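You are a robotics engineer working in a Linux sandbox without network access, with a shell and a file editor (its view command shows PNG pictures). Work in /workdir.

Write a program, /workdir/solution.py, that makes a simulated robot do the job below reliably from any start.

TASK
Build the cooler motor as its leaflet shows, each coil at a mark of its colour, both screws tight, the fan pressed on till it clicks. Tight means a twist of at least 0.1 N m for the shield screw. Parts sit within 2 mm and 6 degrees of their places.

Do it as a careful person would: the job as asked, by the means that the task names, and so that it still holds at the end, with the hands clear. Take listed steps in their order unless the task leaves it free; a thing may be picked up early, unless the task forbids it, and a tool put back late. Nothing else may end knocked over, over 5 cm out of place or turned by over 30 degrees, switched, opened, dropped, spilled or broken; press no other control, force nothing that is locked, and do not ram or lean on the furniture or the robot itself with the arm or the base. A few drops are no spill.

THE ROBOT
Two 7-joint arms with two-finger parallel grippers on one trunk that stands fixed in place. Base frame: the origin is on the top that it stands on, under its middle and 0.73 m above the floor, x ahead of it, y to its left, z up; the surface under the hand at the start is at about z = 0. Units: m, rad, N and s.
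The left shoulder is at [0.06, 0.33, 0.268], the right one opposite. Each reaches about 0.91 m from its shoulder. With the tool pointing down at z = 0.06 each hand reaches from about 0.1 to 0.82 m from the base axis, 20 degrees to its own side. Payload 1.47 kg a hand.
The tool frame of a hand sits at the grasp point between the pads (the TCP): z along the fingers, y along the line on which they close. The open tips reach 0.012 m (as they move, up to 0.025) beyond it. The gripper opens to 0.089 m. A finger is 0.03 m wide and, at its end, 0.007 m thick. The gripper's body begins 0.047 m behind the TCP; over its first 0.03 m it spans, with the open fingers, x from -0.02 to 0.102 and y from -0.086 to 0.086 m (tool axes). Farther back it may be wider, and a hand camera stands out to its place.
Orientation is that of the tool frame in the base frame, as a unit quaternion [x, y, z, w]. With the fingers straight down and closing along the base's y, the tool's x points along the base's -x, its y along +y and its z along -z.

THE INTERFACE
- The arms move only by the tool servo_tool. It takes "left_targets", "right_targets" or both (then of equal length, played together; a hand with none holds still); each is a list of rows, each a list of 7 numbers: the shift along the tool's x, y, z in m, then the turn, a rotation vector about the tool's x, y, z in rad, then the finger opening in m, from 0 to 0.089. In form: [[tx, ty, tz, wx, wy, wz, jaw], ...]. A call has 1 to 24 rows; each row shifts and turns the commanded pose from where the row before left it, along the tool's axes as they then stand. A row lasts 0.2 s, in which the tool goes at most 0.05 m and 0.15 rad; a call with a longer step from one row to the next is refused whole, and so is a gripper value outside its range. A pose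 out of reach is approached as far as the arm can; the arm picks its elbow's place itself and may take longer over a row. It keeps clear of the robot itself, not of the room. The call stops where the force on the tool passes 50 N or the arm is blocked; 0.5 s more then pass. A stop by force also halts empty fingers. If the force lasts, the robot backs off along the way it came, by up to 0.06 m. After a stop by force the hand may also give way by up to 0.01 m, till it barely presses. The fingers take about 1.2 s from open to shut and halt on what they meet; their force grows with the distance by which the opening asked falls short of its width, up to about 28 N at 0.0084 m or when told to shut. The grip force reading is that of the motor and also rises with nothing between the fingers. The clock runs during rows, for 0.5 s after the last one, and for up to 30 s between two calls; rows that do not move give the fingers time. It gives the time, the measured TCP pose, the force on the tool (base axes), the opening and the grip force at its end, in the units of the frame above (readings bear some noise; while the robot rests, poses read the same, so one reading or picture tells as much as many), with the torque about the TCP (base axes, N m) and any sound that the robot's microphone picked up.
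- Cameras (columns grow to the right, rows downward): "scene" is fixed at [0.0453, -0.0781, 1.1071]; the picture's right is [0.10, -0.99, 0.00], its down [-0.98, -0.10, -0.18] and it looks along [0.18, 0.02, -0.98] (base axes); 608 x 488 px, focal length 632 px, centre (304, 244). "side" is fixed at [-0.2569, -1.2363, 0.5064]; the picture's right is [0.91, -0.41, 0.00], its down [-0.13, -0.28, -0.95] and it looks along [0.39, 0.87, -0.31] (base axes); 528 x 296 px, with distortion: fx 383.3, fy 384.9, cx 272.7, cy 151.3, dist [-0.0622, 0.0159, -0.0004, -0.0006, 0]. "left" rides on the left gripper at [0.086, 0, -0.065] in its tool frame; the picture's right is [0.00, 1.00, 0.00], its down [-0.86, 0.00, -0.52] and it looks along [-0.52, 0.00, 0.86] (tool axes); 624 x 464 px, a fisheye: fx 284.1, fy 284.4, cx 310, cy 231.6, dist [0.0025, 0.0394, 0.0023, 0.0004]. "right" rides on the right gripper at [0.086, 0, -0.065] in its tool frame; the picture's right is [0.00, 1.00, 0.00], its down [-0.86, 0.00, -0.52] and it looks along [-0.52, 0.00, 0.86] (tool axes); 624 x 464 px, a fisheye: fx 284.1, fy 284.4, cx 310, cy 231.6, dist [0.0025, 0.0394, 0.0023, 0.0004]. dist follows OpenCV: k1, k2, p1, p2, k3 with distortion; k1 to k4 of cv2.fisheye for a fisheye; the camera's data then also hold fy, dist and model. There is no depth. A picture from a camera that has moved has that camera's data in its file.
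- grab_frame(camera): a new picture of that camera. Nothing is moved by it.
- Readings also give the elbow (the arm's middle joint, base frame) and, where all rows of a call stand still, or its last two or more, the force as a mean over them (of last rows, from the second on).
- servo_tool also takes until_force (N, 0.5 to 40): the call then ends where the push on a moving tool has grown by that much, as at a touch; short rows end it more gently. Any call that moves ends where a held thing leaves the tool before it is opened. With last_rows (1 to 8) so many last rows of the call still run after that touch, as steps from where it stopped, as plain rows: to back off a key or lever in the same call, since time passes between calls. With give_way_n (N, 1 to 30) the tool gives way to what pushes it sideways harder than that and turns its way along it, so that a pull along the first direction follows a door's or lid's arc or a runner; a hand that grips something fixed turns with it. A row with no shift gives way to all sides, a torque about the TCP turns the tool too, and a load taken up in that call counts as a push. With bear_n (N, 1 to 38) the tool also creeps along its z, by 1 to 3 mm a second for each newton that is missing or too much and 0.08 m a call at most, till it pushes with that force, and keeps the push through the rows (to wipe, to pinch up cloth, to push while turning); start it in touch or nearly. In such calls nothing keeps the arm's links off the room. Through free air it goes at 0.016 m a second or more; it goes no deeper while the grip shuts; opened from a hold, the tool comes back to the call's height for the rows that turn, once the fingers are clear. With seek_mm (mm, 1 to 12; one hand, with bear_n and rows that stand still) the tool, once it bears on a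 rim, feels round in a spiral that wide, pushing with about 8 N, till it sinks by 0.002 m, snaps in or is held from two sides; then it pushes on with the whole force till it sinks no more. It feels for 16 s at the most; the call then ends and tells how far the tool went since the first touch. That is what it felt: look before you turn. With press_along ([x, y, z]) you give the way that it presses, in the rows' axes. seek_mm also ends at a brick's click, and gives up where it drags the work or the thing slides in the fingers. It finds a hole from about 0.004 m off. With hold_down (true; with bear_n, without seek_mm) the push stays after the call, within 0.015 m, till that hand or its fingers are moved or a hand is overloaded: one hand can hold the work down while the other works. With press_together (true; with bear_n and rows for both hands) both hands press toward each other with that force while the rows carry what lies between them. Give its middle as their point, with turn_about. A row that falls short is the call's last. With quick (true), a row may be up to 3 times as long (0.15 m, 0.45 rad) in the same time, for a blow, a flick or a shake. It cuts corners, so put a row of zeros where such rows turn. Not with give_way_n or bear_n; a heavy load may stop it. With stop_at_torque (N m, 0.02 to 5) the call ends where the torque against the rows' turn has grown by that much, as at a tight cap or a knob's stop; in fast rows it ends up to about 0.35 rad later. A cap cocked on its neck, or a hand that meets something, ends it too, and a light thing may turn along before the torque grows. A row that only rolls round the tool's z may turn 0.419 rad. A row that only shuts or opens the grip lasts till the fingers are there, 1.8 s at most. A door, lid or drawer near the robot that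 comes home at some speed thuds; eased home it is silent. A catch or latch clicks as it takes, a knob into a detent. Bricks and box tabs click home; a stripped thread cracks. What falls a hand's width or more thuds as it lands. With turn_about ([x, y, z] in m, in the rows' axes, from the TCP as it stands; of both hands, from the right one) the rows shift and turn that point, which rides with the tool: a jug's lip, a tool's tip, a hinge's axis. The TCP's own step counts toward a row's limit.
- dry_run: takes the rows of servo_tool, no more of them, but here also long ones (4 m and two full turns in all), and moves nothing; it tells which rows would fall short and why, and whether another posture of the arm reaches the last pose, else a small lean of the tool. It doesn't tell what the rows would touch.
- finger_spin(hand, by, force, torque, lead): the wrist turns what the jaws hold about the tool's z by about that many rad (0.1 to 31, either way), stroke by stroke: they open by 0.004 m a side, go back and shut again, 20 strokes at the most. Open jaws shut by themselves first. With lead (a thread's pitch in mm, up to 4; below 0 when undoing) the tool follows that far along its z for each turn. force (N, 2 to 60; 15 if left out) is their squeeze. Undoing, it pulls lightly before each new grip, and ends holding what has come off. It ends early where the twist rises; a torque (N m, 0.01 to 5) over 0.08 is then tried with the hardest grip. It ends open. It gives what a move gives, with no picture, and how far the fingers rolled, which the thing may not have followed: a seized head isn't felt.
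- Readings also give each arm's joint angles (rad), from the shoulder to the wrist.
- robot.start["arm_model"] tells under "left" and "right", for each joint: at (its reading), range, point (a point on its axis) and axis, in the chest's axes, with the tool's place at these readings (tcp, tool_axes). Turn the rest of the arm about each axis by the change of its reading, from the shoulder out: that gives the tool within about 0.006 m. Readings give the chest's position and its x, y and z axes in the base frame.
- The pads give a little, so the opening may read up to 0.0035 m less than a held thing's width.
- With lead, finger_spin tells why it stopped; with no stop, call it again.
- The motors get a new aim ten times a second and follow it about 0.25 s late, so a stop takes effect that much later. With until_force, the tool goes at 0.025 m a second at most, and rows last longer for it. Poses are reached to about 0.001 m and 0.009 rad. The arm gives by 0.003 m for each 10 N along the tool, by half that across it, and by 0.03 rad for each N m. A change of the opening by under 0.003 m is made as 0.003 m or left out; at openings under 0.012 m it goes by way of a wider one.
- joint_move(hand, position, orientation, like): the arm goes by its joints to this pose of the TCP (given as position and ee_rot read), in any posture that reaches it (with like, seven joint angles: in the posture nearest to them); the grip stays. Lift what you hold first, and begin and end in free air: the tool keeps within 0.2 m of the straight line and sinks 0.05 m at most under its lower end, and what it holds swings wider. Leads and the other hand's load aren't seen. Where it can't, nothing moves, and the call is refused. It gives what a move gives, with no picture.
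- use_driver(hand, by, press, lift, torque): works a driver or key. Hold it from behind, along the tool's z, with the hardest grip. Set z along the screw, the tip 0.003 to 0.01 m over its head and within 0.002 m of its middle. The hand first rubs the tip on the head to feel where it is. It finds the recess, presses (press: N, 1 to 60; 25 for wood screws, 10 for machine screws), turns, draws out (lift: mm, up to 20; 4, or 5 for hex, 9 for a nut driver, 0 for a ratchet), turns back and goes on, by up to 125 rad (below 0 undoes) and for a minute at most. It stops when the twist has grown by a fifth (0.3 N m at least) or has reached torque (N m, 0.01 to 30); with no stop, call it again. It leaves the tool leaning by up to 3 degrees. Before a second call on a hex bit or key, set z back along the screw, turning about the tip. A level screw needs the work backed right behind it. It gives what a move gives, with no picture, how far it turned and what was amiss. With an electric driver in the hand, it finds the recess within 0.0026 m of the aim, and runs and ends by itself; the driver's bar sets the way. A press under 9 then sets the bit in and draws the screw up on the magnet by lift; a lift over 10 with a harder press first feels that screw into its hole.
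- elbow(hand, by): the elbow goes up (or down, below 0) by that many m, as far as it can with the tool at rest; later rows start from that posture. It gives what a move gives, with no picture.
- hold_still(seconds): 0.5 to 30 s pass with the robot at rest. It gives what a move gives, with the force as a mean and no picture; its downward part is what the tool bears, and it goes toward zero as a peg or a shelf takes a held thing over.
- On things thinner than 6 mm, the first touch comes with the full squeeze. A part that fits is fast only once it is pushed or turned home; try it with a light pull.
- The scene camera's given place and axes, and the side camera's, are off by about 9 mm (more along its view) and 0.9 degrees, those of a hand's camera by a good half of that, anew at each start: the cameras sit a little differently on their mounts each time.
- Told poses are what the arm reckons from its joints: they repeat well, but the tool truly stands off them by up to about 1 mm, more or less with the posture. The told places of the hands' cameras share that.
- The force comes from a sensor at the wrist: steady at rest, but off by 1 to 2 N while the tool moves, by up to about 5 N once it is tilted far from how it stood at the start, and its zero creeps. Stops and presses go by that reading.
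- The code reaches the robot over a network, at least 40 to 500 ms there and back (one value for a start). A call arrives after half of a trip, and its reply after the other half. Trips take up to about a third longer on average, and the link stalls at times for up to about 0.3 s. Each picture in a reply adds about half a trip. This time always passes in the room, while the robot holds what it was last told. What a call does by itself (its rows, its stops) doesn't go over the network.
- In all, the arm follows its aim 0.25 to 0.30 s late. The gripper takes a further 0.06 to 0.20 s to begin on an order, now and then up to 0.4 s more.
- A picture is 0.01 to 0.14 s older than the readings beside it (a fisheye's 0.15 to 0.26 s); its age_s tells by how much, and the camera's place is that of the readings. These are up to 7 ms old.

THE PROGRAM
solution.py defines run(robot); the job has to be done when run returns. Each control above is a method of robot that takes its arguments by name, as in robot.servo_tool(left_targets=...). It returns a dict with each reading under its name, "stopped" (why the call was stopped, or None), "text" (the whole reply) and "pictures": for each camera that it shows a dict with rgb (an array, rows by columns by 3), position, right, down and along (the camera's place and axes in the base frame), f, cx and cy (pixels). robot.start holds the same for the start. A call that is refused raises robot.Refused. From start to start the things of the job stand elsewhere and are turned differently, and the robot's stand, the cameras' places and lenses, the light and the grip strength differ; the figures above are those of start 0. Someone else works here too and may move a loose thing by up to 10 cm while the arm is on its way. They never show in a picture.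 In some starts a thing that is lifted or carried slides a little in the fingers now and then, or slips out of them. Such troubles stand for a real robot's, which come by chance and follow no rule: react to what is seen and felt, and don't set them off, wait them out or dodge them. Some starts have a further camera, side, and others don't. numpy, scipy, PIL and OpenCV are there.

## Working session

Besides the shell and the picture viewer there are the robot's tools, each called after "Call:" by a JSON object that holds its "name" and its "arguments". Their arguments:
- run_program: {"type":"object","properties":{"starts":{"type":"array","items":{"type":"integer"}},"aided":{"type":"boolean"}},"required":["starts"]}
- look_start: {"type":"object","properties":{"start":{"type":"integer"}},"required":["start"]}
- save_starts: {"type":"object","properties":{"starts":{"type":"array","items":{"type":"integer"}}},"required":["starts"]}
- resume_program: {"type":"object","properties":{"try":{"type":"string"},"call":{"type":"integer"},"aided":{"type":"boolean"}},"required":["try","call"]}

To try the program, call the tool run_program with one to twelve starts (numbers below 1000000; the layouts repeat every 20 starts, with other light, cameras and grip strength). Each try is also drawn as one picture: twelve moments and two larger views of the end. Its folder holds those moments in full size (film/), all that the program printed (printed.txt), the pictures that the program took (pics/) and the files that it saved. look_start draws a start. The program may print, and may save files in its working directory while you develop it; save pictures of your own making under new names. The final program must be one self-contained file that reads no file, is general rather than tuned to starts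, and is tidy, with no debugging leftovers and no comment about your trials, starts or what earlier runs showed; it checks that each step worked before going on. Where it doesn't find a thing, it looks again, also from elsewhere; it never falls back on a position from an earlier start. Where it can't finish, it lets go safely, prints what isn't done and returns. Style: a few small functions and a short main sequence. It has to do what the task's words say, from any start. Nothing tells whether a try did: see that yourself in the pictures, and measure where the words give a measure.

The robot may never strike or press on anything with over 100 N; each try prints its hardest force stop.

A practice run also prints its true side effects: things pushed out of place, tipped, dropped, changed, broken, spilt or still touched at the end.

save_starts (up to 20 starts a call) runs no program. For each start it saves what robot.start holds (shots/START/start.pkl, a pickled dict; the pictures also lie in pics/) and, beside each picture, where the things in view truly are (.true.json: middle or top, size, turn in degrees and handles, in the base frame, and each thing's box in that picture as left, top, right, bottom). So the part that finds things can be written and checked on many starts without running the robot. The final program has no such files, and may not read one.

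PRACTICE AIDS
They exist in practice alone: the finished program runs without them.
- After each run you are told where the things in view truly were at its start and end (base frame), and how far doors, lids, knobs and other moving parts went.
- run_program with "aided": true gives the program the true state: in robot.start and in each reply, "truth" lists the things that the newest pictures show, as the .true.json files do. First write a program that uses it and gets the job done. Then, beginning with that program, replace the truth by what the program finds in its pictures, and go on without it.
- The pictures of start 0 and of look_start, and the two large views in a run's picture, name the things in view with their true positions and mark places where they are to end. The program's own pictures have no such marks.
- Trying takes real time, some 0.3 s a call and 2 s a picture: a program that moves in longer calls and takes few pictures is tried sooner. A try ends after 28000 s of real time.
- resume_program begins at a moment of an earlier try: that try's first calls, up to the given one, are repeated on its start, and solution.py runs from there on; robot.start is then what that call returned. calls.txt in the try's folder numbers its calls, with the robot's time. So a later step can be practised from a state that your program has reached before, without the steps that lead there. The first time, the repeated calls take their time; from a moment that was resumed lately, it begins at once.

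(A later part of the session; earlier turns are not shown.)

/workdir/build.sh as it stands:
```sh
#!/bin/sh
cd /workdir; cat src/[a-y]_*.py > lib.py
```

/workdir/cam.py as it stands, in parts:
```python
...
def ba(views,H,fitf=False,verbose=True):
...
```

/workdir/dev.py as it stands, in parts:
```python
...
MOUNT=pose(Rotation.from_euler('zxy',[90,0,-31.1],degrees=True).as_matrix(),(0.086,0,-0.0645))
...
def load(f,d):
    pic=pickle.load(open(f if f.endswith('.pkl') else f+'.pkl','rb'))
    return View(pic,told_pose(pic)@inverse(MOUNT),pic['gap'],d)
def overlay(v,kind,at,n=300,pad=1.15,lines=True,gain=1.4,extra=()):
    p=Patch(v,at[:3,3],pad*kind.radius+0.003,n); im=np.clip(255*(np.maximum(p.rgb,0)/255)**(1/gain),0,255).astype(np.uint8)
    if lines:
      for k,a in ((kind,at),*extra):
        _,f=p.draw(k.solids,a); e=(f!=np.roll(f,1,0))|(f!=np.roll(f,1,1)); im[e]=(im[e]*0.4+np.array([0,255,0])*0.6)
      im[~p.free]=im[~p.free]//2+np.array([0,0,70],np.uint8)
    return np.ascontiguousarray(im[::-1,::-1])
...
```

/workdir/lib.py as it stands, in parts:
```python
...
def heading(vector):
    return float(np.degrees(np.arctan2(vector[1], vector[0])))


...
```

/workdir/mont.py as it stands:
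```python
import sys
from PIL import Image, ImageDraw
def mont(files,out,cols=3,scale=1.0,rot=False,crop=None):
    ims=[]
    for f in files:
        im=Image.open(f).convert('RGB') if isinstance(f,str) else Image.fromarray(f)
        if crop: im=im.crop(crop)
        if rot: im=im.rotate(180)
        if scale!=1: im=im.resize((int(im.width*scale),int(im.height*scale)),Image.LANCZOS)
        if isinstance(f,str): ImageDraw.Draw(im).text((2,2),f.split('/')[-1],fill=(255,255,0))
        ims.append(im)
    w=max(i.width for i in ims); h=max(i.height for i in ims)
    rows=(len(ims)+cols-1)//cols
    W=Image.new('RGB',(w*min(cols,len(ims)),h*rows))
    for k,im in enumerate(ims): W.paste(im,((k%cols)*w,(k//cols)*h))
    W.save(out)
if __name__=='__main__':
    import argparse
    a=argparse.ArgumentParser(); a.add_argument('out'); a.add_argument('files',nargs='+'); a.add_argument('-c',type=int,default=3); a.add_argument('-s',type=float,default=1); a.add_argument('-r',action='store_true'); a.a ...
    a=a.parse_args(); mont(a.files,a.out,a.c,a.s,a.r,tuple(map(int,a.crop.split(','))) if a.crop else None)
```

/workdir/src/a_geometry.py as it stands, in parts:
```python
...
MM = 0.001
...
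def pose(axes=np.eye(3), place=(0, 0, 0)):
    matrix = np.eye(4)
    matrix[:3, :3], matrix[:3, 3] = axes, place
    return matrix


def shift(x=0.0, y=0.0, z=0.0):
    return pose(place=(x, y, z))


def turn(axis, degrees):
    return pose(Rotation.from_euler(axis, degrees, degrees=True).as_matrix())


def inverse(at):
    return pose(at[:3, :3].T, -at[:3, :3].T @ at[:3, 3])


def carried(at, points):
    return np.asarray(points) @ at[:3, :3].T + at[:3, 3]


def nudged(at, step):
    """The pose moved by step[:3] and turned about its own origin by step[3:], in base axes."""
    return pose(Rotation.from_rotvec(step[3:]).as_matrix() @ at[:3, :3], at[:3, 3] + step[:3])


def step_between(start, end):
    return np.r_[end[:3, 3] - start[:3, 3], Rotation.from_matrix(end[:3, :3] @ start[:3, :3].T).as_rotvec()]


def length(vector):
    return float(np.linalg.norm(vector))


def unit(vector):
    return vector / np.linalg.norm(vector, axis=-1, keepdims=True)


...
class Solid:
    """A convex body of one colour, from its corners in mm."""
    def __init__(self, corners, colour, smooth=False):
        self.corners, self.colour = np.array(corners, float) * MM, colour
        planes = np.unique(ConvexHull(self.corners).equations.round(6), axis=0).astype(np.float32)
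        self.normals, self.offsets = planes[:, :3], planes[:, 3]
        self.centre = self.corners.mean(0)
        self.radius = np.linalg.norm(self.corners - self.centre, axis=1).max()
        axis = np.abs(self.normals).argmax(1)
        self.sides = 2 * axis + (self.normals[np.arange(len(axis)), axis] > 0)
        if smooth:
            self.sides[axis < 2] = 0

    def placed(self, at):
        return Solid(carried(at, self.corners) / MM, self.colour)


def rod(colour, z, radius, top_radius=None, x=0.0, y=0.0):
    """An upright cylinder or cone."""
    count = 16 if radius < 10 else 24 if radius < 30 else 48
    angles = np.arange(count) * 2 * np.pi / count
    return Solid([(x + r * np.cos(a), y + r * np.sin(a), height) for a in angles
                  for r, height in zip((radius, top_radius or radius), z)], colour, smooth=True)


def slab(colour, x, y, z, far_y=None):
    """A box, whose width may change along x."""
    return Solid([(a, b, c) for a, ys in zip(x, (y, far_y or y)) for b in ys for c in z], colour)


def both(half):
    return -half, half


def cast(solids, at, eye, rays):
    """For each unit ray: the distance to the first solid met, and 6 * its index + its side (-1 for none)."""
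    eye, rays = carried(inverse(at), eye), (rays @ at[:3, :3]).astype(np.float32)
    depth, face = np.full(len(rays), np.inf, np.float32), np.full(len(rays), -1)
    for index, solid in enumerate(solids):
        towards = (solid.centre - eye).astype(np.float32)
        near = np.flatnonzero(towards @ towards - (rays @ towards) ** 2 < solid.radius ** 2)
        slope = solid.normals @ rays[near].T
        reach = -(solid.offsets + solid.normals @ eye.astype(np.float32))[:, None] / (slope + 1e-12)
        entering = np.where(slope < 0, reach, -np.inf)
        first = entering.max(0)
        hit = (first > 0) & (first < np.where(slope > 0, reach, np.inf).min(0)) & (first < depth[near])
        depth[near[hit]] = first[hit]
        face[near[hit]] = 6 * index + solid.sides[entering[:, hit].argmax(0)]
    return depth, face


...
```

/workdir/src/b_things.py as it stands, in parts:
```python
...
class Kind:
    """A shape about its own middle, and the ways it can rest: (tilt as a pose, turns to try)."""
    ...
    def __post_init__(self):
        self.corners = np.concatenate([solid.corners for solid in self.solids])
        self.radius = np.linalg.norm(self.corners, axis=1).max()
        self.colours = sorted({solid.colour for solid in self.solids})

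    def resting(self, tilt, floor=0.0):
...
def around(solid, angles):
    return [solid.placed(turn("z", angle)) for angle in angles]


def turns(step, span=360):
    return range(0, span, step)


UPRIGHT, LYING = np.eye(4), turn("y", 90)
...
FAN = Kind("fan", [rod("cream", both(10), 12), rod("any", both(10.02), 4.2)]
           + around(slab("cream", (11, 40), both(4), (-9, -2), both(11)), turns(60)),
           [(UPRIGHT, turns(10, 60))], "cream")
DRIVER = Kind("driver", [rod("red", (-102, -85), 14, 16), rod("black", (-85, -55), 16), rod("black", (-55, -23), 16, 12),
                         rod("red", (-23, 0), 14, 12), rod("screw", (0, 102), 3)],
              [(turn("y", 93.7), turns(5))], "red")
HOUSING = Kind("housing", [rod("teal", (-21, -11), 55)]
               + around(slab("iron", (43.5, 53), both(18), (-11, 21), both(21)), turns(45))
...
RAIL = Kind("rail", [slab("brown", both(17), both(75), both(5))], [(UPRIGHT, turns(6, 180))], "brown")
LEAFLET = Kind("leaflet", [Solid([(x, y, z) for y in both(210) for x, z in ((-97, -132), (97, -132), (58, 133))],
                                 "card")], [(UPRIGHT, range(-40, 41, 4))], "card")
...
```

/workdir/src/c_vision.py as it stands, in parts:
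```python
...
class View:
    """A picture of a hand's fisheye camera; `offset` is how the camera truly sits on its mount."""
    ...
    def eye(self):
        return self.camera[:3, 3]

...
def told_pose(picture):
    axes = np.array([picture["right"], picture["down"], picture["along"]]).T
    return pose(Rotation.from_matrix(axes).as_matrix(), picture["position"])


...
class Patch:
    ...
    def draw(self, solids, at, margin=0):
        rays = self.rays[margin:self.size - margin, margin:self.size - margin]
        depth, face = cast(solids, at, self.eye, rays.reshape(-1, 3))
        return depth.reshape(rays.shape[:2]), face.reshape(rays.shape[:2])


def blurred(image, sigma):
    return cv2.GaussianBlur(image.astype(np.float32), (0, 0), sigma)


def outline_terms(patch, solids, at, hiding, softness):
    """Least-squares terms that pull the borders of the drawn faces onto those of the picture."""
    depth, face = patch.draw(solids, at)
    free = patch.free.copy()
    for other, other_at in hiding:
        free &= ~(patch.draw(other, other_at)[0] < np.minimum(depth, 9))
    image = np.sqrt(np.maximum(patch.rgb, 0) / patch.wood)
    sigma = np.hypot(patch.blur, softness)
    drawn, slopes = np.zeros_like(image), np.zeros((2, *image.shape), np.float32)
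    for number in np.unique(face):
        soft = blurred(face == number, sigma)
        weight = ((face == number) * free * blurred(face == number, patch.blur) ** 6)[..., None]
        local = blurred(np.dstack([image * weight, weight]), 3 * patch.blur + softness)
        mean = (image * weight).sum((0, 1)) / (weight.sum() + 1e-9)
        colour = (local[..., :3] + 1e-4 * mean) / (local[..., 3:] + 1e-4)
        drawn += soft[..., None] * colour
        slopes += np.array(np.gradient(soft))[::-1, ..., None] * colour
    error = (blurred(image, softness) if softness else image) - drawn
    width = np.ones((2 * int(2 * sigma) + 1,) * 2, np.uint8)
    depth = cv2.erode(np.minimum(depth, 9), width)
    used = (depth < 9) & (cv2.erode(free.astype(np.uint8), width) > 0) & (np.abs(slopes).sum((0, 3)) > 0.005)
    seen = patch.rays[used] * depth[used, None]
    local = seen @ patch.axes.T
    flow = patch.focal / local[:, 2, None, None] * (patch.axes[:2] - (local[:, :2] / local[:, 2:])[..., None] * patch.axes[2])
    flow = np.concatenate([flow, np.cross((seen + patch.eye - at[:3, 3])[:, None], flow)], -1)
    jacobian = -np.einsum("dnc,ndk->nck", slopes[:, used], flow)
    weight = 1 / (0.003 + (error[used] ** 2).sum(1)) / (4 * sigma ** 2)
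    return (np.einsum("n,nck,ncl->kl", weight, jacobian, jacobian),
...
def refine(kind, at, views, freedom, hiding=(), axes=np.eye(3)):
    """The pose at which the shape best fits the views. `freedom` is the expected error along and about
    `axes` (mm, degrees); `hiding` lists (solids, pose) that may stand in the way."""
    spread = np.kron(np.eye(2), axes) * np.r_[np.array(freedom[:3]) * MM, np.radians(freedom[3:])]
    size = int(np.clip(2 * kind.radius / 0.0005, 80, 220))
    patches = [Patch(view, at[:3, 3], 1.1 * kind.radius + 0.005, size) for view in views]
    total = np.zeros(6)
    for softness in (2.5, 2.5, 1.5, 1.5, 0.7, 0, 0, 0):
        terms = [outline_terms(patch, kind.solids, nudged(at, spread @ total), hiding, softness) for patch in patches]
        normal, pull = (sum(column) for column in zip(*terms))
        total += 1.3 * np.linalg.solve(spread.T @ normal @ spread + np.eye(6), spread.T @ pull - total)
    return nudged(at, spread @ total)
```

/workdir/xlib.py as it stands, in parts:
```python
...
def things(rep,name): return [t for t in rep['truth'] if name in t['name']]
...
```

View /workdir/v/a.jpg

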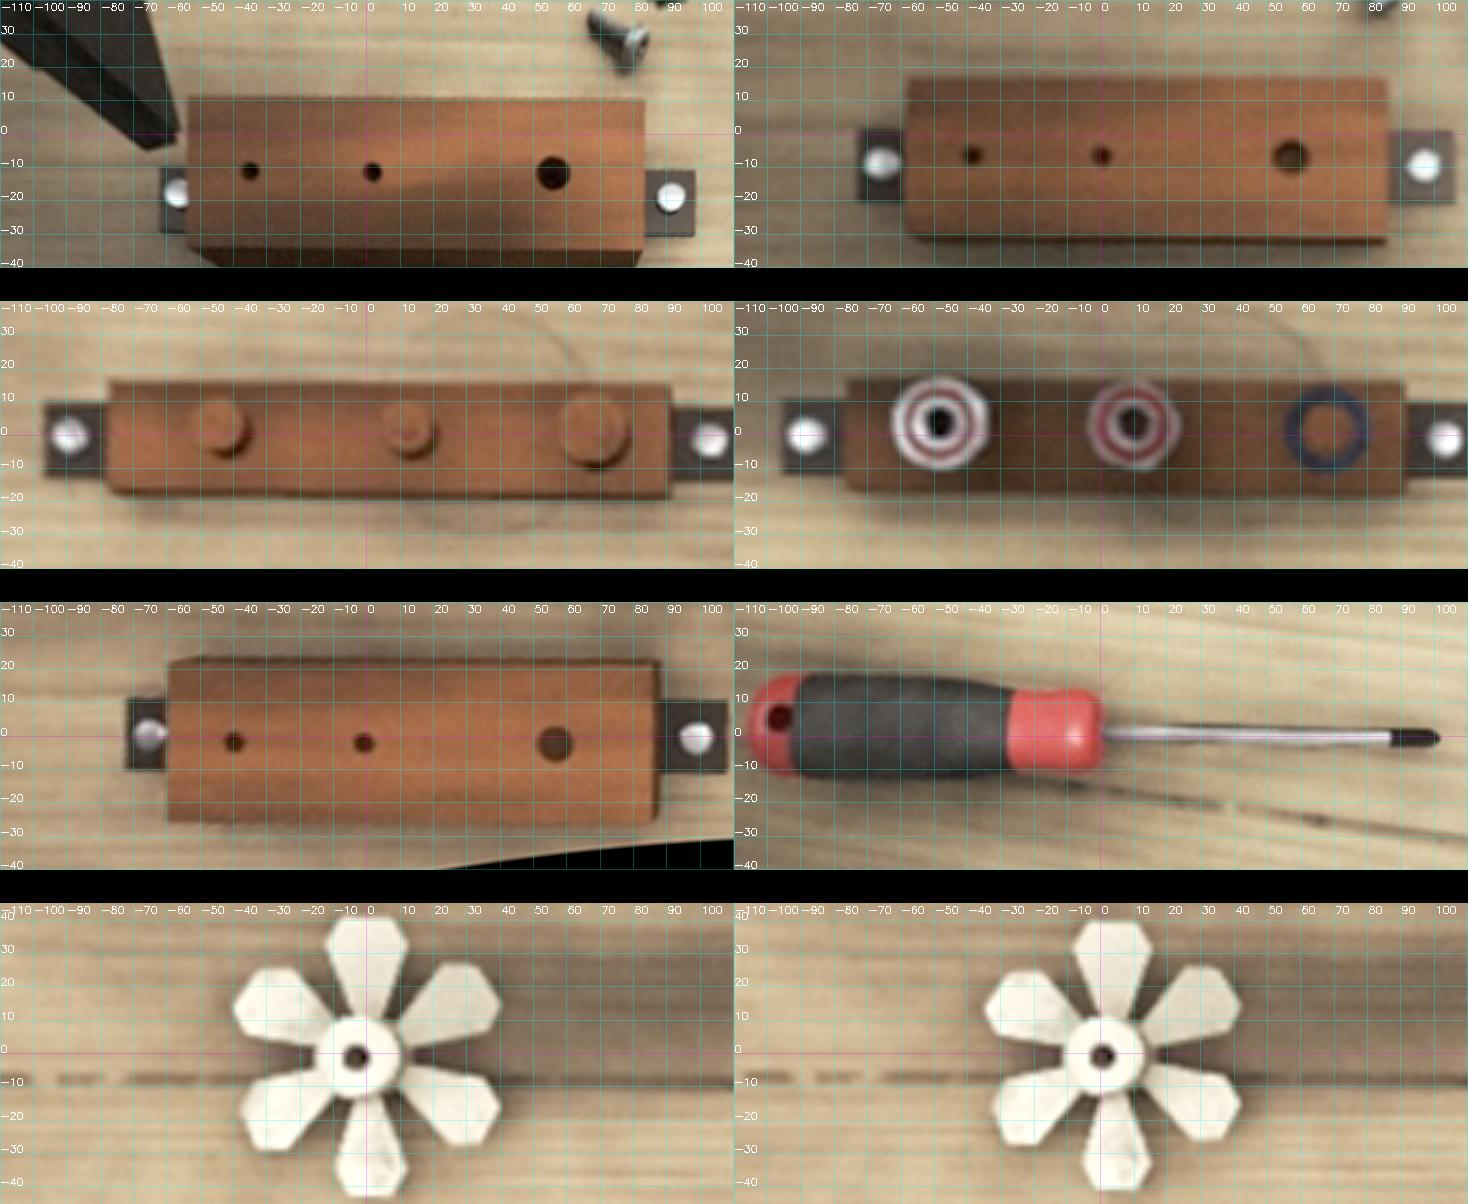

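```bash
cd /workdir
python - <<'E'
import re
s=open('src/a_geometry.py').read()
s=s.replace('''    """For each unit ray: the distance to the first solid met, and 6 * its index + its side (-1 for none)."""''','''    """For each unit ray: the distance to the first face met, and that face's number (-1 for none)."""''')
s=s.replace('''    for index, solid in enumerate(solids):
        towards''','''    for solid, number in zip(solids, np.cumsum([0] + [len(solid.sides) for solid in solids])):
        towards''')
s=s.replace("face[near[hit]] = 6 * index + solid.sides[entering[:, hit].argmax(0)]","face[near[hit]] = number + entering[:, hit].argmax(0)")
s=s.replace('''        self.corners, self.colour = np.array(corners, float) * MM, colour
''','''        self.corners, self.colour, self.smooth = np.array(corners, float) * MM, colour, smooth
''').replace("return Solid(carried(at, self.corners) / MM, self.colour)","return Solid(carried(at, self.corners) / MM, self.colour, self.smooth)")
s=s.replace('''def both(half):''','''def prism(colour, outline, z):
    return Solid([(x, y, height) for x, y in outline for height in z], colour)


def both(half):''')
open('src/a_geometry.py','w').write(s)
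s=open('src/b_things.py').read()
s=s.replace('''        self.colours = sorted({solid.colour for solid in self.solids})
''','''        self.normals = np.concatenate([solid.normals for solid in self.solids])
        faces = [(solid.colour, side) for solid in self.solids for side in solid.sides]
        self.colours = np.array([colour for colour, _ in faces] + ["none"])
        self.regions = np.array([faces.index(face) for face in faces] + [-1])
''')
s=s.replace('around(slab("cream", (11, 40), both(4), (-9, -2), both(11)), turns(60))','around(prism("cream", [(x, s * y) for x, y in ((11, 4.5), (33, 12), (42, 6.5)) for s in (1, -1)], (-6, -3)),\n                    turns(60))')
a=s.index('HOUSING = '); b=s.index('LEAFLET = ')
s=s[:a]+'''HOUSING = Kind("housing", [rod("teal", (-21, -11), 55)] + [rod("teal", both(21), 7.5, y=y) for y in both(66)]
               + [solid for s in (1, -1) for solid in around(prism("stator", [
                   (43.5, s * 3.9), (43.5, s * 18), (50.8, s * 21), (53.1, s * 14.4), (54.5, s * 7.7)], (-11, 21)), turns(45))]
               + around(slab("stator", (49, 54.8), both(7.7), (-11, 21)), turns(45))
               + around(slab("red", (50.3, 54.8), both(6.1), (21, 21.2)), turns(90))
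               + around(slab("yellow", (50.3, 54.8), both(6.1), (21, 21.2)), (45, 135, 225, 315)),
               [(UPRIGHT, turns(6, 180))], "teal")
BLOCK = Kind("block", [slab("brown", both(25), both(75), both(7.5)), slab("any", both(11), both(97), (-7.5, -3))],
             [(UPRIGHT, turns(6, 180))], "brown")
RAIL = Kind("rail", [slab("brown", both(17.5), both(85), both(4)), slab("any", both(11), both(107), (-4, 0.5))],
            [(UPRIGHT, turns(6, 180))], "brown")
'''+s[b:]
s=s.replace('''DRIVER = Kind("driver", [rod("red", (-102, -85), 14, 16), rod("black", (-85, -55), 16), rod("black", (-55, -23), 16, 12),
                         rod("red", (-23, 0), 14, 12), rod("screw", (0, 102), 3)],''','''DRIVER = Kind("driver", [rod("red", (-102, -96), 10, 14.5), rod("red", (-96, -85), 14.5, 16), rod("black", (-85, -50), 16),
                         rod("black", (-50, -23), 16, 12.5), rod("red", (-23, 0), 12.5), rod("any", (0, 99), 3),
                         rod("any", (99, 102), 3, 0.8)],''')
open('src/b_things.py','w').write(s)
s=open('src/c_vision.py').read()
s=s.replace('''def outline_terms(patch, solids, at, hiding, softness):''','''def outline_terms(patch, kind, at, hidden, softness):''').replace('''    depth, face = patch.draw(solids, at)
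    free = patch.free.copy()
    for other, other_at in hiding:
        free &= ~(patch.draw(other, other_at)[0] < np.minimum(depth, 9))
''','''    depth, face = patch.draw(kind.solids, at)
    face, depth = kind.regions[face], np.minimum(depth, 9)
    free = patch.free & ~(hidden < np.where(face < 0, length(at[:3, 3] - patch.eye), depth))
''').replace("cv2.erode(np.minimum(depth, 9), width)","cv2.erode(depth, width)")
s=s.replace('''    total = np.zeros(6)
''','''    hidden, total = [patch.nearest(hiding) for patch in patches], np.zeros(6)
''').replace("outline_terms(patch, kind.solids, nudged(at, spread @ total), hiding, softness) for patch in patches]","outline_terms(patch, kind, nudged(at, spread @ total), depth, softness)\n                 for patch, depth in zip(patches, hidden)]")
s=s.replace('''

def blurred(''','''
    def nearest(self, things):
        """The distance, pixel by pixel, to the nearest of these things."""
        depths = [self.draw(thing.kind.solids, thing.at)[0] for thing in things]
        return np.min([np.full(self.free.shape, np.inf)] + depths, axis=0)


def blurred(''').replace("`hiding` lists (solids, pose) that may stand in the way","`hiding` are things that may stand in the way")
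open('src/c_vision.py','w').write(s)
s=open('dev.py').read()
s=s.replace("_,f=p.draw(k.solids,a); e=","f=k.regions[p.draw(k.solids,a)[1]]; e=")
open('dev.py','w').write(s)
E
cat > src/e_arm.py <<'E'


# ---------------------------------------------------------------- the arms

class Trouble(Exception):
    """A step did not go as planned and has to be tried anew."""


def tool_down(place, camera_heading, pitch=0.0):
    """Fingers down, the camera on the side of that heading; pitch swings the fingers toward the camera's side."""
    return shift(*place) @ turn("z", camera_heading) @ turn("x", 180) @ turn("y", pitch)


class Arm:
    def __init__(self, robot, side):
        self.robot, self.side = robot, side
        model, chest = robot.start["arm_model"][side], np.array(robot.start["chest position"])
        self.zero, self.limits = np.array(model["at"]), np.array(model["range"])
        self.axes, self.pivots = unit(np.array(model["axis"])), np.array(model["point"]) + chest
        self.zero_tool = pose(Rotation.from_matrix(np.array(model["tool_axes"]).T).as_matrix(), model["tcp"] + chest)
        self.base = self.pivots[0] * (1, 1, 0)
        self.offset, self.held = np.zeros(6), None
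        self.read(robot.start)
        self.aim, self.jaw = self.tool, OPEN
        self.mounts = [inverse(self.tool) @ told_pose(robot.start["pictures"][side])]

    def read(self, reply):
        self.tool = pose(Rotation.from_quat(reply[f"{self.side}_ee_rot"]).as_matrix(), reply[f"{self.side}_position"])
        self.gap, self.angles = reply[f"{self.side}_finger_gap"], np.array(reply[f"{self.side}_joint angles"])
        return reply

    def chain(self, angles):
        """For rows of joint angles: the tool poses, a point on each joint's axis, and these axes."""
        at, pivots, axes = np.tile(np.eye(4), (len(angles), 1, 1)), [], []
        for pivot, axis, change in zip(self.pivots, self.axes, (angles - self.zero).T):
            pivots.append(at[:, :3, :3] @ pivot + at[:, :3, 3])
            axes.append(at[:, :3, :3] @ axis)
            joint = np.tile(np.eye(4), (len(angles), 1, 1))
            joint[:, :3, :3] = Rotation.from_rotvec(change[:, None] * axis).as_matrix()
            joint[:, :3, 3] = pivot - joint[:, :3, :3] @ pivot
            at = at @ joint
        return at @ self.zero_tool, np.stack(pivots, 1), np.stack(axes, 1)

    def postures(self, tools):
        """Joint angles for each tool pose, and how awkward they are (infinite where out of reach)."""
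        tools = np.array(tools)
        wrists = tools[:, :3, 3] - 0.25 * tools[:, :3, 2] - self.base
        angles = np.tile([0, 0.2, 0, 1.4, 0, 1.2, 0], (len(tools), 1))
        angles[:, 0] = np.arctan2(wrists[:, 1], wrists[:, 0]) * self.axes[0, 2]
        at, _, axes = self.chain(angles)
        angles[:, 6] = np.arctan2((np.cross(at[:, :3, 0], tools[:, :3, 0]) * axes[:, 6]).sum(1),
                                  (at[:, :3, 0] * tools[:, :3, 0]).sum(1))
        ease, bounded = np.array([1, 1, 0.15, 1, 1, 1, 1]), [1, 3, 5]
        for _ in range(30):
            at, pivots, axes = self.chain(angles)
            turning = Rotation.from_matrix(tools[:, :3, :3] @ at[:, :3, :3].transpose(0, 2, 1)).as_rotvec()
            error = np.c_[tools[:, :3, 3] - at[:, :3, 3], 0.3 * turning]
            rates = np.concatenate([np.cross(axes, at[:, None, :3, 3] - pivots), 0.3 * axes], 2) * ease[:, None]
            step = (rates @ np.linalg.solve(rates.transpose(0, 2, 1) @ rates + 1e-4 * np.eye(6), error[..., None]))[..., 0]
            angles += ease * step / np.maximum(1, 2 * np.abs(step).max(1, keepdims=True))
            angles[:, bounded] = np.clip(angles[:, bounded], *(self.limits[bounded] + (0.08, -0.08)).T)
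        angles = (angles + np.pi) % (2 * np.pi) - np.pi
        spare = np.minimum(angles - self.limits[:, 0], self.limits[:, 1] - angles)
        stretch = np.linalg.norm(pivots[:, 4] - pivots[:, 1], axis=1)
        cost = (np.abs(angles[:, 2]) + 0.3 * np.abs(angles[:, 4]) + 3 * np.maximum(0.4 - spare, 0).sum(1)
                + 30 * np.maximum(stretch - 0.6, 0))
        reached = (np.linalg.norm(error, axis=1) < 0.001) & (spare.min(1) > 0.07) & (stretch < LONGEST_STRETCH)
        return angles, np.where(reached, cost, np.inf)

    def jump(self, tool, angles):
        """Goes there by the joints; False if the robot finds no way."""
        try:
            reply = self.read(self.robot.joint_move(
                hand=self.side, position=tool[:3, 3].tolist(), like=np.clip(angles, *self.limits.T).tolist(),
                orientation=Rotation.from_matrix(tool[:3, :3]).as_quat().tolist()))
        except self.robot.Refused:
            return False
        arrived = not reply["stopped"] and length(step_between(self.tool, tool) * (1, 1, 1, 0.1, 0.1, 0.1)) < 0.004
        self.aim = tool if arrived else self.tool
        return arrived

    def rows(self, rows, **options):
        targets = [[*map(float, row), float(self.jaw)] for row in rows]
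        return self.read(self.robot.servo_tool(**{f"{self.side}_targets": targets}, **options))

    def slide(self, tool, pace=0.04, **options):
        """Goes there in a straight line at `pace` m a row; gives the reason if it was stopped."""
        whole = step_between(self.aim, tool)
        count = int(max(length(whole[:3]) / pace, length(whole[3:]) / 0.14)) + 1
        way = [nudged(self.aim, whole * index / count) for index in range(count + 1)]
        for first in range(0, count, 24):
            part = way[first:first + 25]
            stopped = self.rows([step_between(np.eye(4), inverse(a) @ b) for a, b in zip(part, part[1:])],
                                **options)["stopped"]
            self.aim = part[-1]
            if stopped and "on the row" in stopped and "until_force" in options:
                along = unit(whole[:3])
                self.aim = shift(*along * (along @ (self.tool - self.aim)[:3, 3])) @ self.aim
            elif stopped:
                self.aim = self.tool
            if stopped:
                return stopped
        return None

    def rise(self, height, **options):
        return self.slide(shift(z=height) @ self.aim, **options)

    def grip(self, opening):
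        self.jaw = opening
        self.rows([np.zeros(6)])

    def photograph(self):
        """A picture, with the tool's pose and the fingers' gap at that moment."""
        picture = self.robot.grab_frame(camera=self.side)["pictures"][self.side]
        self.mounts.append(inverse(self.tool) @ told_pose(picture))
        mount = np.mean(self.mounts, axis=0)
        self.mount = pose(Rotation.from_matrix(mount[:3, :3]).as_matrix(), mount[:3, 3])
        return picture, told_pose(picture) @ inverse(self.mount), self.gap

    def look(self):
        return View(*self.photograph(), self.offset)


OPEN, LONGEST_STRETCH = 0.089, 0.635
E
./build.sh; cat > t10.py <<'E'
from dev import *
class R: start=pickle.load(open('shots/0/start.pkl','rb'))
for side in ('left','right'):
    A=Arm(R,side); sg=1 if side=='left' else -1
    print(side,[np.round(np.linalg.norm(A.chain(np.array([[0,0,0,q,0,0,0.]]))[1][0][4]-A.pivots[1]),3) for q in (0,.2,.4,.6,.8,1,2,3)])
    for z in (0.03,0.15,0.26):
      for pitch in (0,-25,-45,30):
        rs=np.arange(0.05,0.95,0.01); t0=time.time(); q,c=A.postures([tool_down(A.base+[r,0,z],0,pitch) for r in rs]); ok=rs[np.isfinite(c)]
        if side=='left': print(z,pitch,ok.min().round(2),ok.max().round(2),len(ok),c[np.isfinite(c)][::8].round(1),round(time.time()-t0,3))
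E
python t10.py
```

```text
left [np.float64(0.636), np.float64(0.646), np.float64(0.649), np.float64(0.646), np.float64(0.636), np.float64(0.62), np.float64(0.454), np.float64(0.181)]
0.03 0 0.24 0.71 48 [0.9 0.1 0.  0.  0.  0. ] 0.038
0.03 -25 0.13 0.59 47 [0.9 0.1 0.  0.  0.  0. ] 0.036
0.03 -45 0.05 0.51 47 [0.8 0.  0.  0.  0.  0. ] 0.037
0.03 30 0.34 0.82 49 [0.9 0.1 0.  0.  0.  0.  1. ] 0.037
0.15 0 0.17 0.69 53 [0.9 0.4 0.  0.  0.  0.  0. ] 0.037
0.15 -25 0.05 0.58 54 [0.9 0.4 0.  0.  0.  0.  0. ] 0.037
0.15 -45 0.05 0.5 46 [0.5 0.  0.  0.  0.  0. ] 0.037
0.15 30 0.34 0.82 49 [0.9 0.1 0.  0.  0.  0.  1. ] 0.037
0.26 0 0.05 0.66 62 [0.3 0.1 0.  0.  0.  0.  0.  0. ] 0.037
0.26 -25 0.05 0.54 50 [0.  0.  0.  0.  0.  0.  0.5] 0.036
0.26 -45 0.05 0.47 43 [0.  0.  0.  0.  0.  0.4] 0.036
0.26 30 0.17 0.8 64 [1.7 0.8 0.3 0.  0.  0.  0.  0. ] 0.036
right [np.float64(0.636), np.float64(0.646), np.float64(0.649), np.float64(0.646), np.float64(0.636), np.float64(0.62), np.float64(0.454), np.float64(0.181)]
```

```bash
cd /workdir
cat > x_collect.py <<'E'

import pickle
DATA=[]; TRUTH={}
def go(arm,tool):
    q,c=arm.postures([tool])
    return np.isfinite(c[0]) and arm.jump(tool,q[0])
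def snap(arm,tag):
    rep=arm.robot.grab_frame(camera=arm.side); pic=rep['pictures'][arm.side]
    DATA.append((tag,arm.side,pic,arm.tool,arm.gap,rep['truth']))
    for t in rep['truth']: TRUTH[(t['name'],tuple(t['centre']))]=t
def calibration_poses(arm, H):
    tools=[tool_down((H[0],H[1],z),h)@shift(-back,side)@turn('y',pitch) for z in (.14,.19) for pitch in (0,20) for back in (.05,0,.1) for side in (0,-.04,.04) for h in turns(30)]
    cost=arm.postures(tools)[1]; tools=[t for t,c in zip(tools,cost) if c<1.0]
    seen=np.array([carried(inverse(t@arm.mounts[0]),[H[0],H[1],.04]) for t in tools]); ok=(unit(seen)[:,2]>0.88)&(unit(seen)[:,1]<0.1)
    tools=[t for t,o in zip(tools,ok) if o]; f=np.c_[seen[ok]/0.1,[t[:2,1] for t in tools]]
    chosen=[0]
    for _ in range(5): chosen.append(int(np.linalg.norm(f[:,None]-f[chosen],axis=2).min(1).argmax()))
    return sorted((tools[i] for i in chosen),key=lambda t:arm.postures([t])[0][0,6])
def run(robot):
    L,R=Arm(robot,'left'),Arm(robot,'right')
    W=np.array([t for t in robot.start['truth'] if 'washer' in t['name']][0]['centre']); H=W+[.115,.182,0]
    for t in robot.start['truth']: TRUTH[(t['name'],tuple(t['centre']))]=t
    park=lambda a: go(a,tool_down(a.base*(1,1.6,1)+(.24,0,.25),np.sign(a.base[1])*40))
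    park(R)
    for A,sg in ((L,1),(R,-1)):
        for k,(x,y) in enumerate(((0.24,0.12),(0.44,0.14),(0.33,0.33),(0.44,0.42),(0.42,0.66),(0.22,0.60))):
            if go(A,tool_down((x,sg*y,.25),0,15)): snap(A,f'survey{k}')
            else: print('no survey',k)
        park(A)
    for A in (L,R):
        for t in calibration_poses(A,H):
            if go(A,t): snap(A,'calib')
            else: print('no calib')
        A.rise(0.04); park(A)
    seen=set(); last=None
    for t in sorted(TRUTH.values(),key=lambda t:-t['centre'][1]):
        c=np.array(t['centre']); n=t['name']
        if 'leaflet' in n or 'frame' in n or (n in seen and 'screw' not in n) or abs(c[1]-H[1])>.62: continue
        A=L if c[1]>0.0 else R
        if not .24<length(c[:2]-A.base[:2])<.66: continue
        if last not in (None,A): park(last)
        seen.add(n); last=A; h=heading(c-A.base)+(70 if c[0]>H[0]+.05 else 0)*np.sign(-A.base[1])
        if go(A,tool_down((c[0],c[1],.15),h)):
            snap(A,'above '+n); z=max(t['foot_top_z'][1]+.035,.06); A.rise(z-.15); snap(A,'hover '+n); A.rise(.15-z)
    pickle.dump((DATA,list(TRUTH.values()),robot.start['arm_model']),open('data.pkl','wb'))
E
cat lib.py x_collect.py > solution.py
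```

```text
(no output)
```

Call:
{"name": "run_program", "arguments": {"starts": [24,33,30,16], "aided": true}}

```text
start 24: the program ran to its end; ended at 111 s after 91 calls; force stops 0; side effects: none; picture: runs/017_start24/film.png
truly, at the start (base frame, m): blued spring washer middle [0.24, -0.222, 0.015], turned -90.0 degrees; sealed motor bearing middle [0.24, -0.277, 0.018], turned -90.0 degrees; red pole coil middle [0.183, 0.149, 0.02], turned 35.0 degrees; yellow pole coil middle [0.18, -0.007, 0.02], turned 28.0 degrees; red pole coil middle [0.258, 0.142, 0.02], turned 37.0 degrees; yellow pole coil middle [0.313, 0.093, 0.02], turned 9.0 degrees; red pole coil middle [0.112, 0.139, 0.02], turned 4.0 degrees; yellow pole coil middle [0.316, 0.195, 0.02], turned 23.0 degrees; red pole coil middle [0.177, 0.206, 0.02], turned 23.0 degrees; yellow pole coil middle [0.328, 0.267, 0.02], turned 90.0 degrees; cage rotor middle [0.479, -0.094, 0.042], turned 29.0 degrees; brass rotor spacer middle [0.278, -0.465, 0.005], turned 87.0 degrees; sealed motor bearing middle [0.24, -0.333, 0.018], turned -90.0 degrees; upper motor shield middle [0.435, 0.125, 0.013], turned -10.0 degrees; black water slinger middle [0.233, -0.036, 0.003], turned 25.0 degrees; shield screw middle [0.379, -0.253, 0.004], turned -72.0 degrees
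truly, at the end (base frame, m): blued spring washer middle [0.24, -0.222, 0.015], turned -90.0 degrees; sealed motor bearing middle [0.24, -0.277, 0.018], turned -90.0 degrees; red pole coil middle [0.183, 0.149, 0.02], turned 35.0 degrees; yellow pole coil middle [0.18, -0.007, 0.02], turned 28.0 degrees; red pole coil middle [0.258, 0.142, 0.02], turned 37.0 degrees; yellow pole coil middle [0.313, 0.093, 0.02], turned 9.0 degrees; red pole coil middle [0.112, 0.139, 0.02], turned 4.0 degrees; yellow pole coil middle [0.316, 0.195, 0.02], turned 23.0 degrees; red pole coil middle [0.177, 0.206, 0.02], turned 23.0 degrees; yellow pole coil middle [0.328, 0.267, 0.02], turned 90.0 degrees; cage rotor middle [0.479, -0.094, 0.042], turned 29.0 degrees; brass rotor spacer middle [0.278, -0.465, 0.005], turned 87.0 degrees; sealed motor bearing middle [0.24, -0.333, 0.018], turned -90.0 degrees; upper motor shield middle [0.435, 0.125, 0.013], turned -10.0 degrees; black water slinger middle [0.233, -0.036, 0.003], turned 25.0 degrees; shield screw middle [0.379, -0.253, 0.004], turned -72.0 degrees

start 33: the program ran to its end; ended at 107 s after 91 calls; force stops 0; side effects: none; picture: runs/017_start33/film.png
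truly, at the start (base frame, m): blued spring washer middle [0.24, -0.472, 0.015], turned -90.0 degrees; sealed motor bearing middle [0.24, -0.527, 0.018], turned -90.0 degrees; red pole coil middle [0.17, -0.189, 0.02], turned 124.0 degrees; yellow pole coil middle [0.313, -0.15, 0.02], turned -6.0 degrees; red pole coil middle [0.245, -0.195, 0.02], turned 0.0 degrees; yellow pole coil middle [0.316, -0.105, 0.02], turned -1.0 degrees; red pole coil middle [0.354, 0.019, 0.02], turned -2.0 degrees; yellow pole coil middle [0.256, -0.089, 0.02], turned 37.0 degrees; red pole coil middle [0.063, -0.105, 0.02], turned -104.0 degrees; yellow pole coil middle [0.207, 0.081, 0.02], turned 175.0 degrees; cage rotor middle [0.153, -0.587, 0.042], turned 118.0 degrees; brass rotor spacer middle [0.211, -0.092, 0.005], turned -95.0 degrees; sealed motor bearing middle [0.24, -0.583, 0.018], turned -90.0 degrees; upper motor shield middle [0.435, -0.125, 0.013], turned -10.0 degrees; black water slinger middle [0.259, -0.336, 0.003], turned 55.0 degrees; shield screw middle [0.296, -0.396, 0.004], turned 50.0 degrees
truly, at the end (base frame, m): blued spring washer middle [0.24, -0.472, 0.015], turned -90.0 degrees; sealed motor bearing middle [0.24, -0.527, 0.018], turned -90.0 degrees; red pole coil middle [0.17, -0.189, 0.02], turned 124.0 degrees; yellow pole coil middle [0.313, -0.15, 0.02], turned -6.0 degrees; red pole coil middle [0.245, -0.195, 0.02], turned 0.0 degrees; yellow pole coil middle [0.316, -0.105, 0.02], turned -1.0 degrees; red pole coil middle [0.354, 0.019, 0.02], turned -2.0 degrees; yellow pole coil middle [0.256, -0.089, 0.02], turned 37.0 degrees; red pole coil middle [0.063, -0.105, 0.02], turned -104.0 degrees; yellow pole coil middle [0.207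, 0.081, 0.02], turned 175.0 degrees; cage rotor middle [0.153, -0.587, 0.042], turned 118.0 degrees; brass rotor spacer middle [0.211, -0.092, 0.005], turned -95.0 degrees; sealed motor bearing middle [0.24, -0.583, 0.018], turned -90.0 degrees; upper motor shield middle [0.435, -0.125, 0.013], turned -10.0 degrees; black water slinger middle [0.259, -0.336, 0.003], turned 55.0 degrees; shield screw middle [0.296, -0.396, 0.004], turned 50.0 degrees

start 30: the program ran to its end; ended at 112 s after 81 calls; force stops 0; side effects: none; picture: runs/017_start30/film.png
truly, at the start (base frame, m): blued spring washer middle [0.24, -0.172, 0.015], turned -90.0 degrees; sealed motor bearing middle [0.24, -0.227, 0.018], turned -90.0 degrees; red pole coil middle [0.217, 0.041, 0.02], turned -93.0 degrees; yellow pole coil middle [0.255, 0.127, 0.02], turned -30.0 degrees; red pole coil middle [0.103, 0.206, 0.02], turned -152.0 degrees; yellow pole coil middle [0.219, 0.19, 0.02], turned 129.0 degrees; red pole coil middle [0.242, 0.26, 0.02], turned 125.0 degrees; yellow pole coil middle [0.302, 0.261, 0.02], turned -1.0 degrees; red pole coil middle [0.257, 0.397, 0.02], turned -57.0 degrees; yellow pole coil middle [0.3, 0.335, 0.02], turned -42.0 degrees; cage rotor middle [0.119, -0.158, 0.038], turned 131.0 degrees; brass rotor spacer middle [0.341, -0.121, 0.005], turned 34.0 degrees; sealed motor bearing middle [0.24, -0.283, 0.018], turned -90.0 degrees; upper motor shield middle [0.425, 0.183, 0.013], turned -8.0 degrees; black water slinger middle [0.144, -0.188, 0.003], turned -8.0 degrees; shield screw middle [0.357, -0.167, 0.004], turned 120.0 degrees
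truly, at the end (base frame, m): blued spring washer middle [0.24, -0.172, 0.015], turned -90.0 degrees; sealed motor bearing middle [0.24, -0.227, 0.018], turned -90.0 degrees; red pole coil middle [0.217, 0.041, 0.02], turned -93.0 degrees; yellow pole coil middle [0.255, 0.127, 0.02], turned -30.0 degrees; red pole coil middle [0.103, 0.206, 0.02], turned -152.0 degrees; yellow pole coil middle [0.219, 0.19, 0.02], turned 129.0 degrees; red pole coil middle [0.242, 0.26, 0.02], turned 125.0 degrees; yellow pole coil middle [0.302, 0.261, 0.02], turned -1.0 degrees; red pole coil middle [0.257, 0.397, 0.02], turned -57.0 degrees; yellow pole coil middle [0.3, 0.335, 0.02], turned -42.0 degrees; cage rotor middle [0.119, -0.158, 0.038], turned 131.0 degrees; brass rotor spacer middle [0.341, -0.121, 0.005], turned 34.0 degrees; sealed motor bearing middle [0.24, -0.283, 0.018], turned -90.0 degrees; upper motor shield middle [0.425, 0.183, 0.013], turned -8.0 degrees; black water slinger middle [0.144, -0.188, 0.003], turned -8.0 degrees; shield screw middle [0.357, -0.167, 0.004], turned 120.0 degrees

start 16: the program ran to its end; ended at 132 s after 91 calls; force stops 0; side effects: none; picture: runs/017_start16/film.png
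truly, at the start (base frame, m): blued spring washer middle [0.24, -0.272, 0.015], turned -90.0 degrees; sealed motor bearing middle [0.24, -0.327, 0.018], turned -90.0 degrees; red pole coil middle [0.171, -0.034, 0.02], turned -93.0 degrees; yellow pole coil middle [0.185, -0.083, 0.02], turned -164.0 degrees; red pole coil middle [0.284, 0.032, 0.02], turned 22.0 degrees; yellow pole coil middle [0.314, 0.114, 0.02], turned -29.0 degrees; red pole coil middle [0.206, 0.102, 0.02], turned -5.0 degrees; yellow pole coil middle [0.208, 0.159, 0.02], turned 6.0 degrees; red pole coil middle [0.183, 0.327, 0.02], turned 11.0 degrees; yellow pole coil middle [0.163, 0.258, 0.02], turned 157.0 degrees; cage rotor middle [0.352, -0.398, 0.022], turned -91.0 degrees; brass rotor spacer middle [0.187, 0.017, 0.005], turned -112.0 degrees; sealed motor bearing middle [0.24, -0.383, 0.018], turned -90.0 degrees; upper motor shield middle [0.433, 0.08, 0.013], turned -11.0 degrees; black water slinger middle [0.229, -0.019, 0.003], turned -7.0 degrees; shield screw middle [0.319, -0.244, 0.004], turned -1.0 degrees
truly, at the end (base frame, m): blued spring washer middle [0.24, -0.272, 0.015], turned -90.0 degrees; sealed motor bearing middle [0.24, -0.327, 0.018], turned -90.0 degrees; red pole coil middle [0.245, -0.065, 0.02], turned -95.0 degrees; yellow pole coil middle [0.185, -0.083, 0.02], turned -164.0 degrees; red pole coil middle [0.284, 0.032, 0.02], turned 22.0 degrees; yellow pole coil middle [0.314, 0.114, 0.02], turned -29.0 degrees; red pole coil middle [0.206, 0.102, 0.02], turned -5.0 degrees; yellow pole coil middle [0.208, 0.159, 0.02], turned 6.0 degrees; red pole coil middle [0.183, 0.327, 0.02], turned 11.0 degrees; yellow pole coil middle [0.163,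 0.258, 0.02], turned 157.0 degrees; cage rotor middle [0.352, -0.398, 0.022], turned -91.0 degrees; brass rotor spacer middle [0.187, 0.017, 0.005], turned -112.0 degrees; sealed motor bearing middle [0.24, -0.383, 0.018], turned -90.0 degrees; upper motor shield middle [0.433, 0.08, 0.013], turned -11.0 degrees; black water slinger middle [0.229, -0.019, 0.003], turned -7.0 degrees; shield screw middle [0.319, -0.244, 0.004], turned -1.0 degrees
```

```bash
cd /workdir; cat runs/017*/printed.txt; cat >> dev.py <<'E'
def dataset(d):
    data,truth,model=pickle.load(open(f'runs/{d}/data.pkl','rb')); return data,truth
def views_of(data,off):
    return [View(pic,told_pose(pic)@inverse(MOUNT),gap,off[side]) for tag,side,pic,tool,gap,tr in data]
E
cat > t11.py <<'E'
from dev import *
import cam,sys,os
OFF=pickle.load(open('off.pkl','rb')) if os.path.exists('off.pkl') else {}
for d in sys.argv[1:]:
    data,truth=dataset(d); W=np.array([t for t in truth if 'washer' in t['name']][0]['centre']); H=W+[.115,.182,0]
    print(d,len(data),sorted(t['name'].split()[-1] for t in truth if 'coil' not in t['name']))
    OFF[d]={}
    for side in ('left','right'):
        vs=[cam.View(x[2]) for x in data if x[0]=='calib' and x[1]==side]
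        x=cam.ba(vs,[H[0],H[1],.0422],verbose=False); print(side,len(vs),x); OFF[d][side]=x[5:]
pickle.dump(OFF,open('off.pkl','wb'))
data,truth=dataset(sys.argv[2])
mont([x[2]['rgb'] for x in data if x[0].startswith('survey')]+[x[2]['rgb'] for x in data if x[0]=='calib' and x[1]=='left'],'v/a.jpg',6,0.42,False)
E
python t11.py 017_start24 017_start33 017_start30 017_start16
```

```text
017_start24 38 ['bearing', 'bearing', 'rotor', 'screw', 'shield', 'slinger', 'spacer', 'washer']
left 6 [ 0.3544 -0.0397  0.0379 -0.0006  0.0529 -0.0004 -0.0022  0.0013 -0.0097  0.0064 -0.0039]
right 6 [ 0.3557 -0.0401  0.0431 -0.0008  0.053   0.     -0.0013 -0.0051 -0.0003 -0.0024 -0.0089]
017_start33 38 ['bearing', 'bearing', 'rotor', 'screw', 'shield', 'slinger', 'spacer', 'washer']
left 6 [ 0.3555 -0.2904  0.0401 -0.0016  0.0531  0.0064  0.0036 -0.0007 -0.0049 -0.     -0.0076]
right 6 [ 0.3557 -0.2896  0.0422  0.0016  0.053  -0.0016  0.002   0.0072  0.006   0.0037  0.003 ]
017_start30 34 ['bearing', 'bearing', 'rotor', 'screw', 'shield', 'slinger', 'spacer', 'washer']
left 6 [ 0.3552  0.0111  0.0415  0.0001  0.0531  0.0028  0.0011  0.0051  0.0077  0.0089 -0.0066]
right 6 [ 0.3552  0.0108  0.0431 -0.0036  0.0529  0.0005  0.0024 -0.0093  0.0058  0.0011  0.0039]
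017_start16 38 ['bearing', 'bearing', 'rotor', 'screw', 'shield', 'slinger', 'spacer', 'washer']
left 6 [ 0.3543 -0.0908  0.041  -0.0012  0.0529 -0.0005 -0.0046 -0.0013 -0.0132  0.0091 -0.0061]
right 6 [ 0.3539 -0.0908  0.0427  0.0042  0.0529 -0.0021  0.0026 -0.0068  0.007   0.0067 -0.0141]
```

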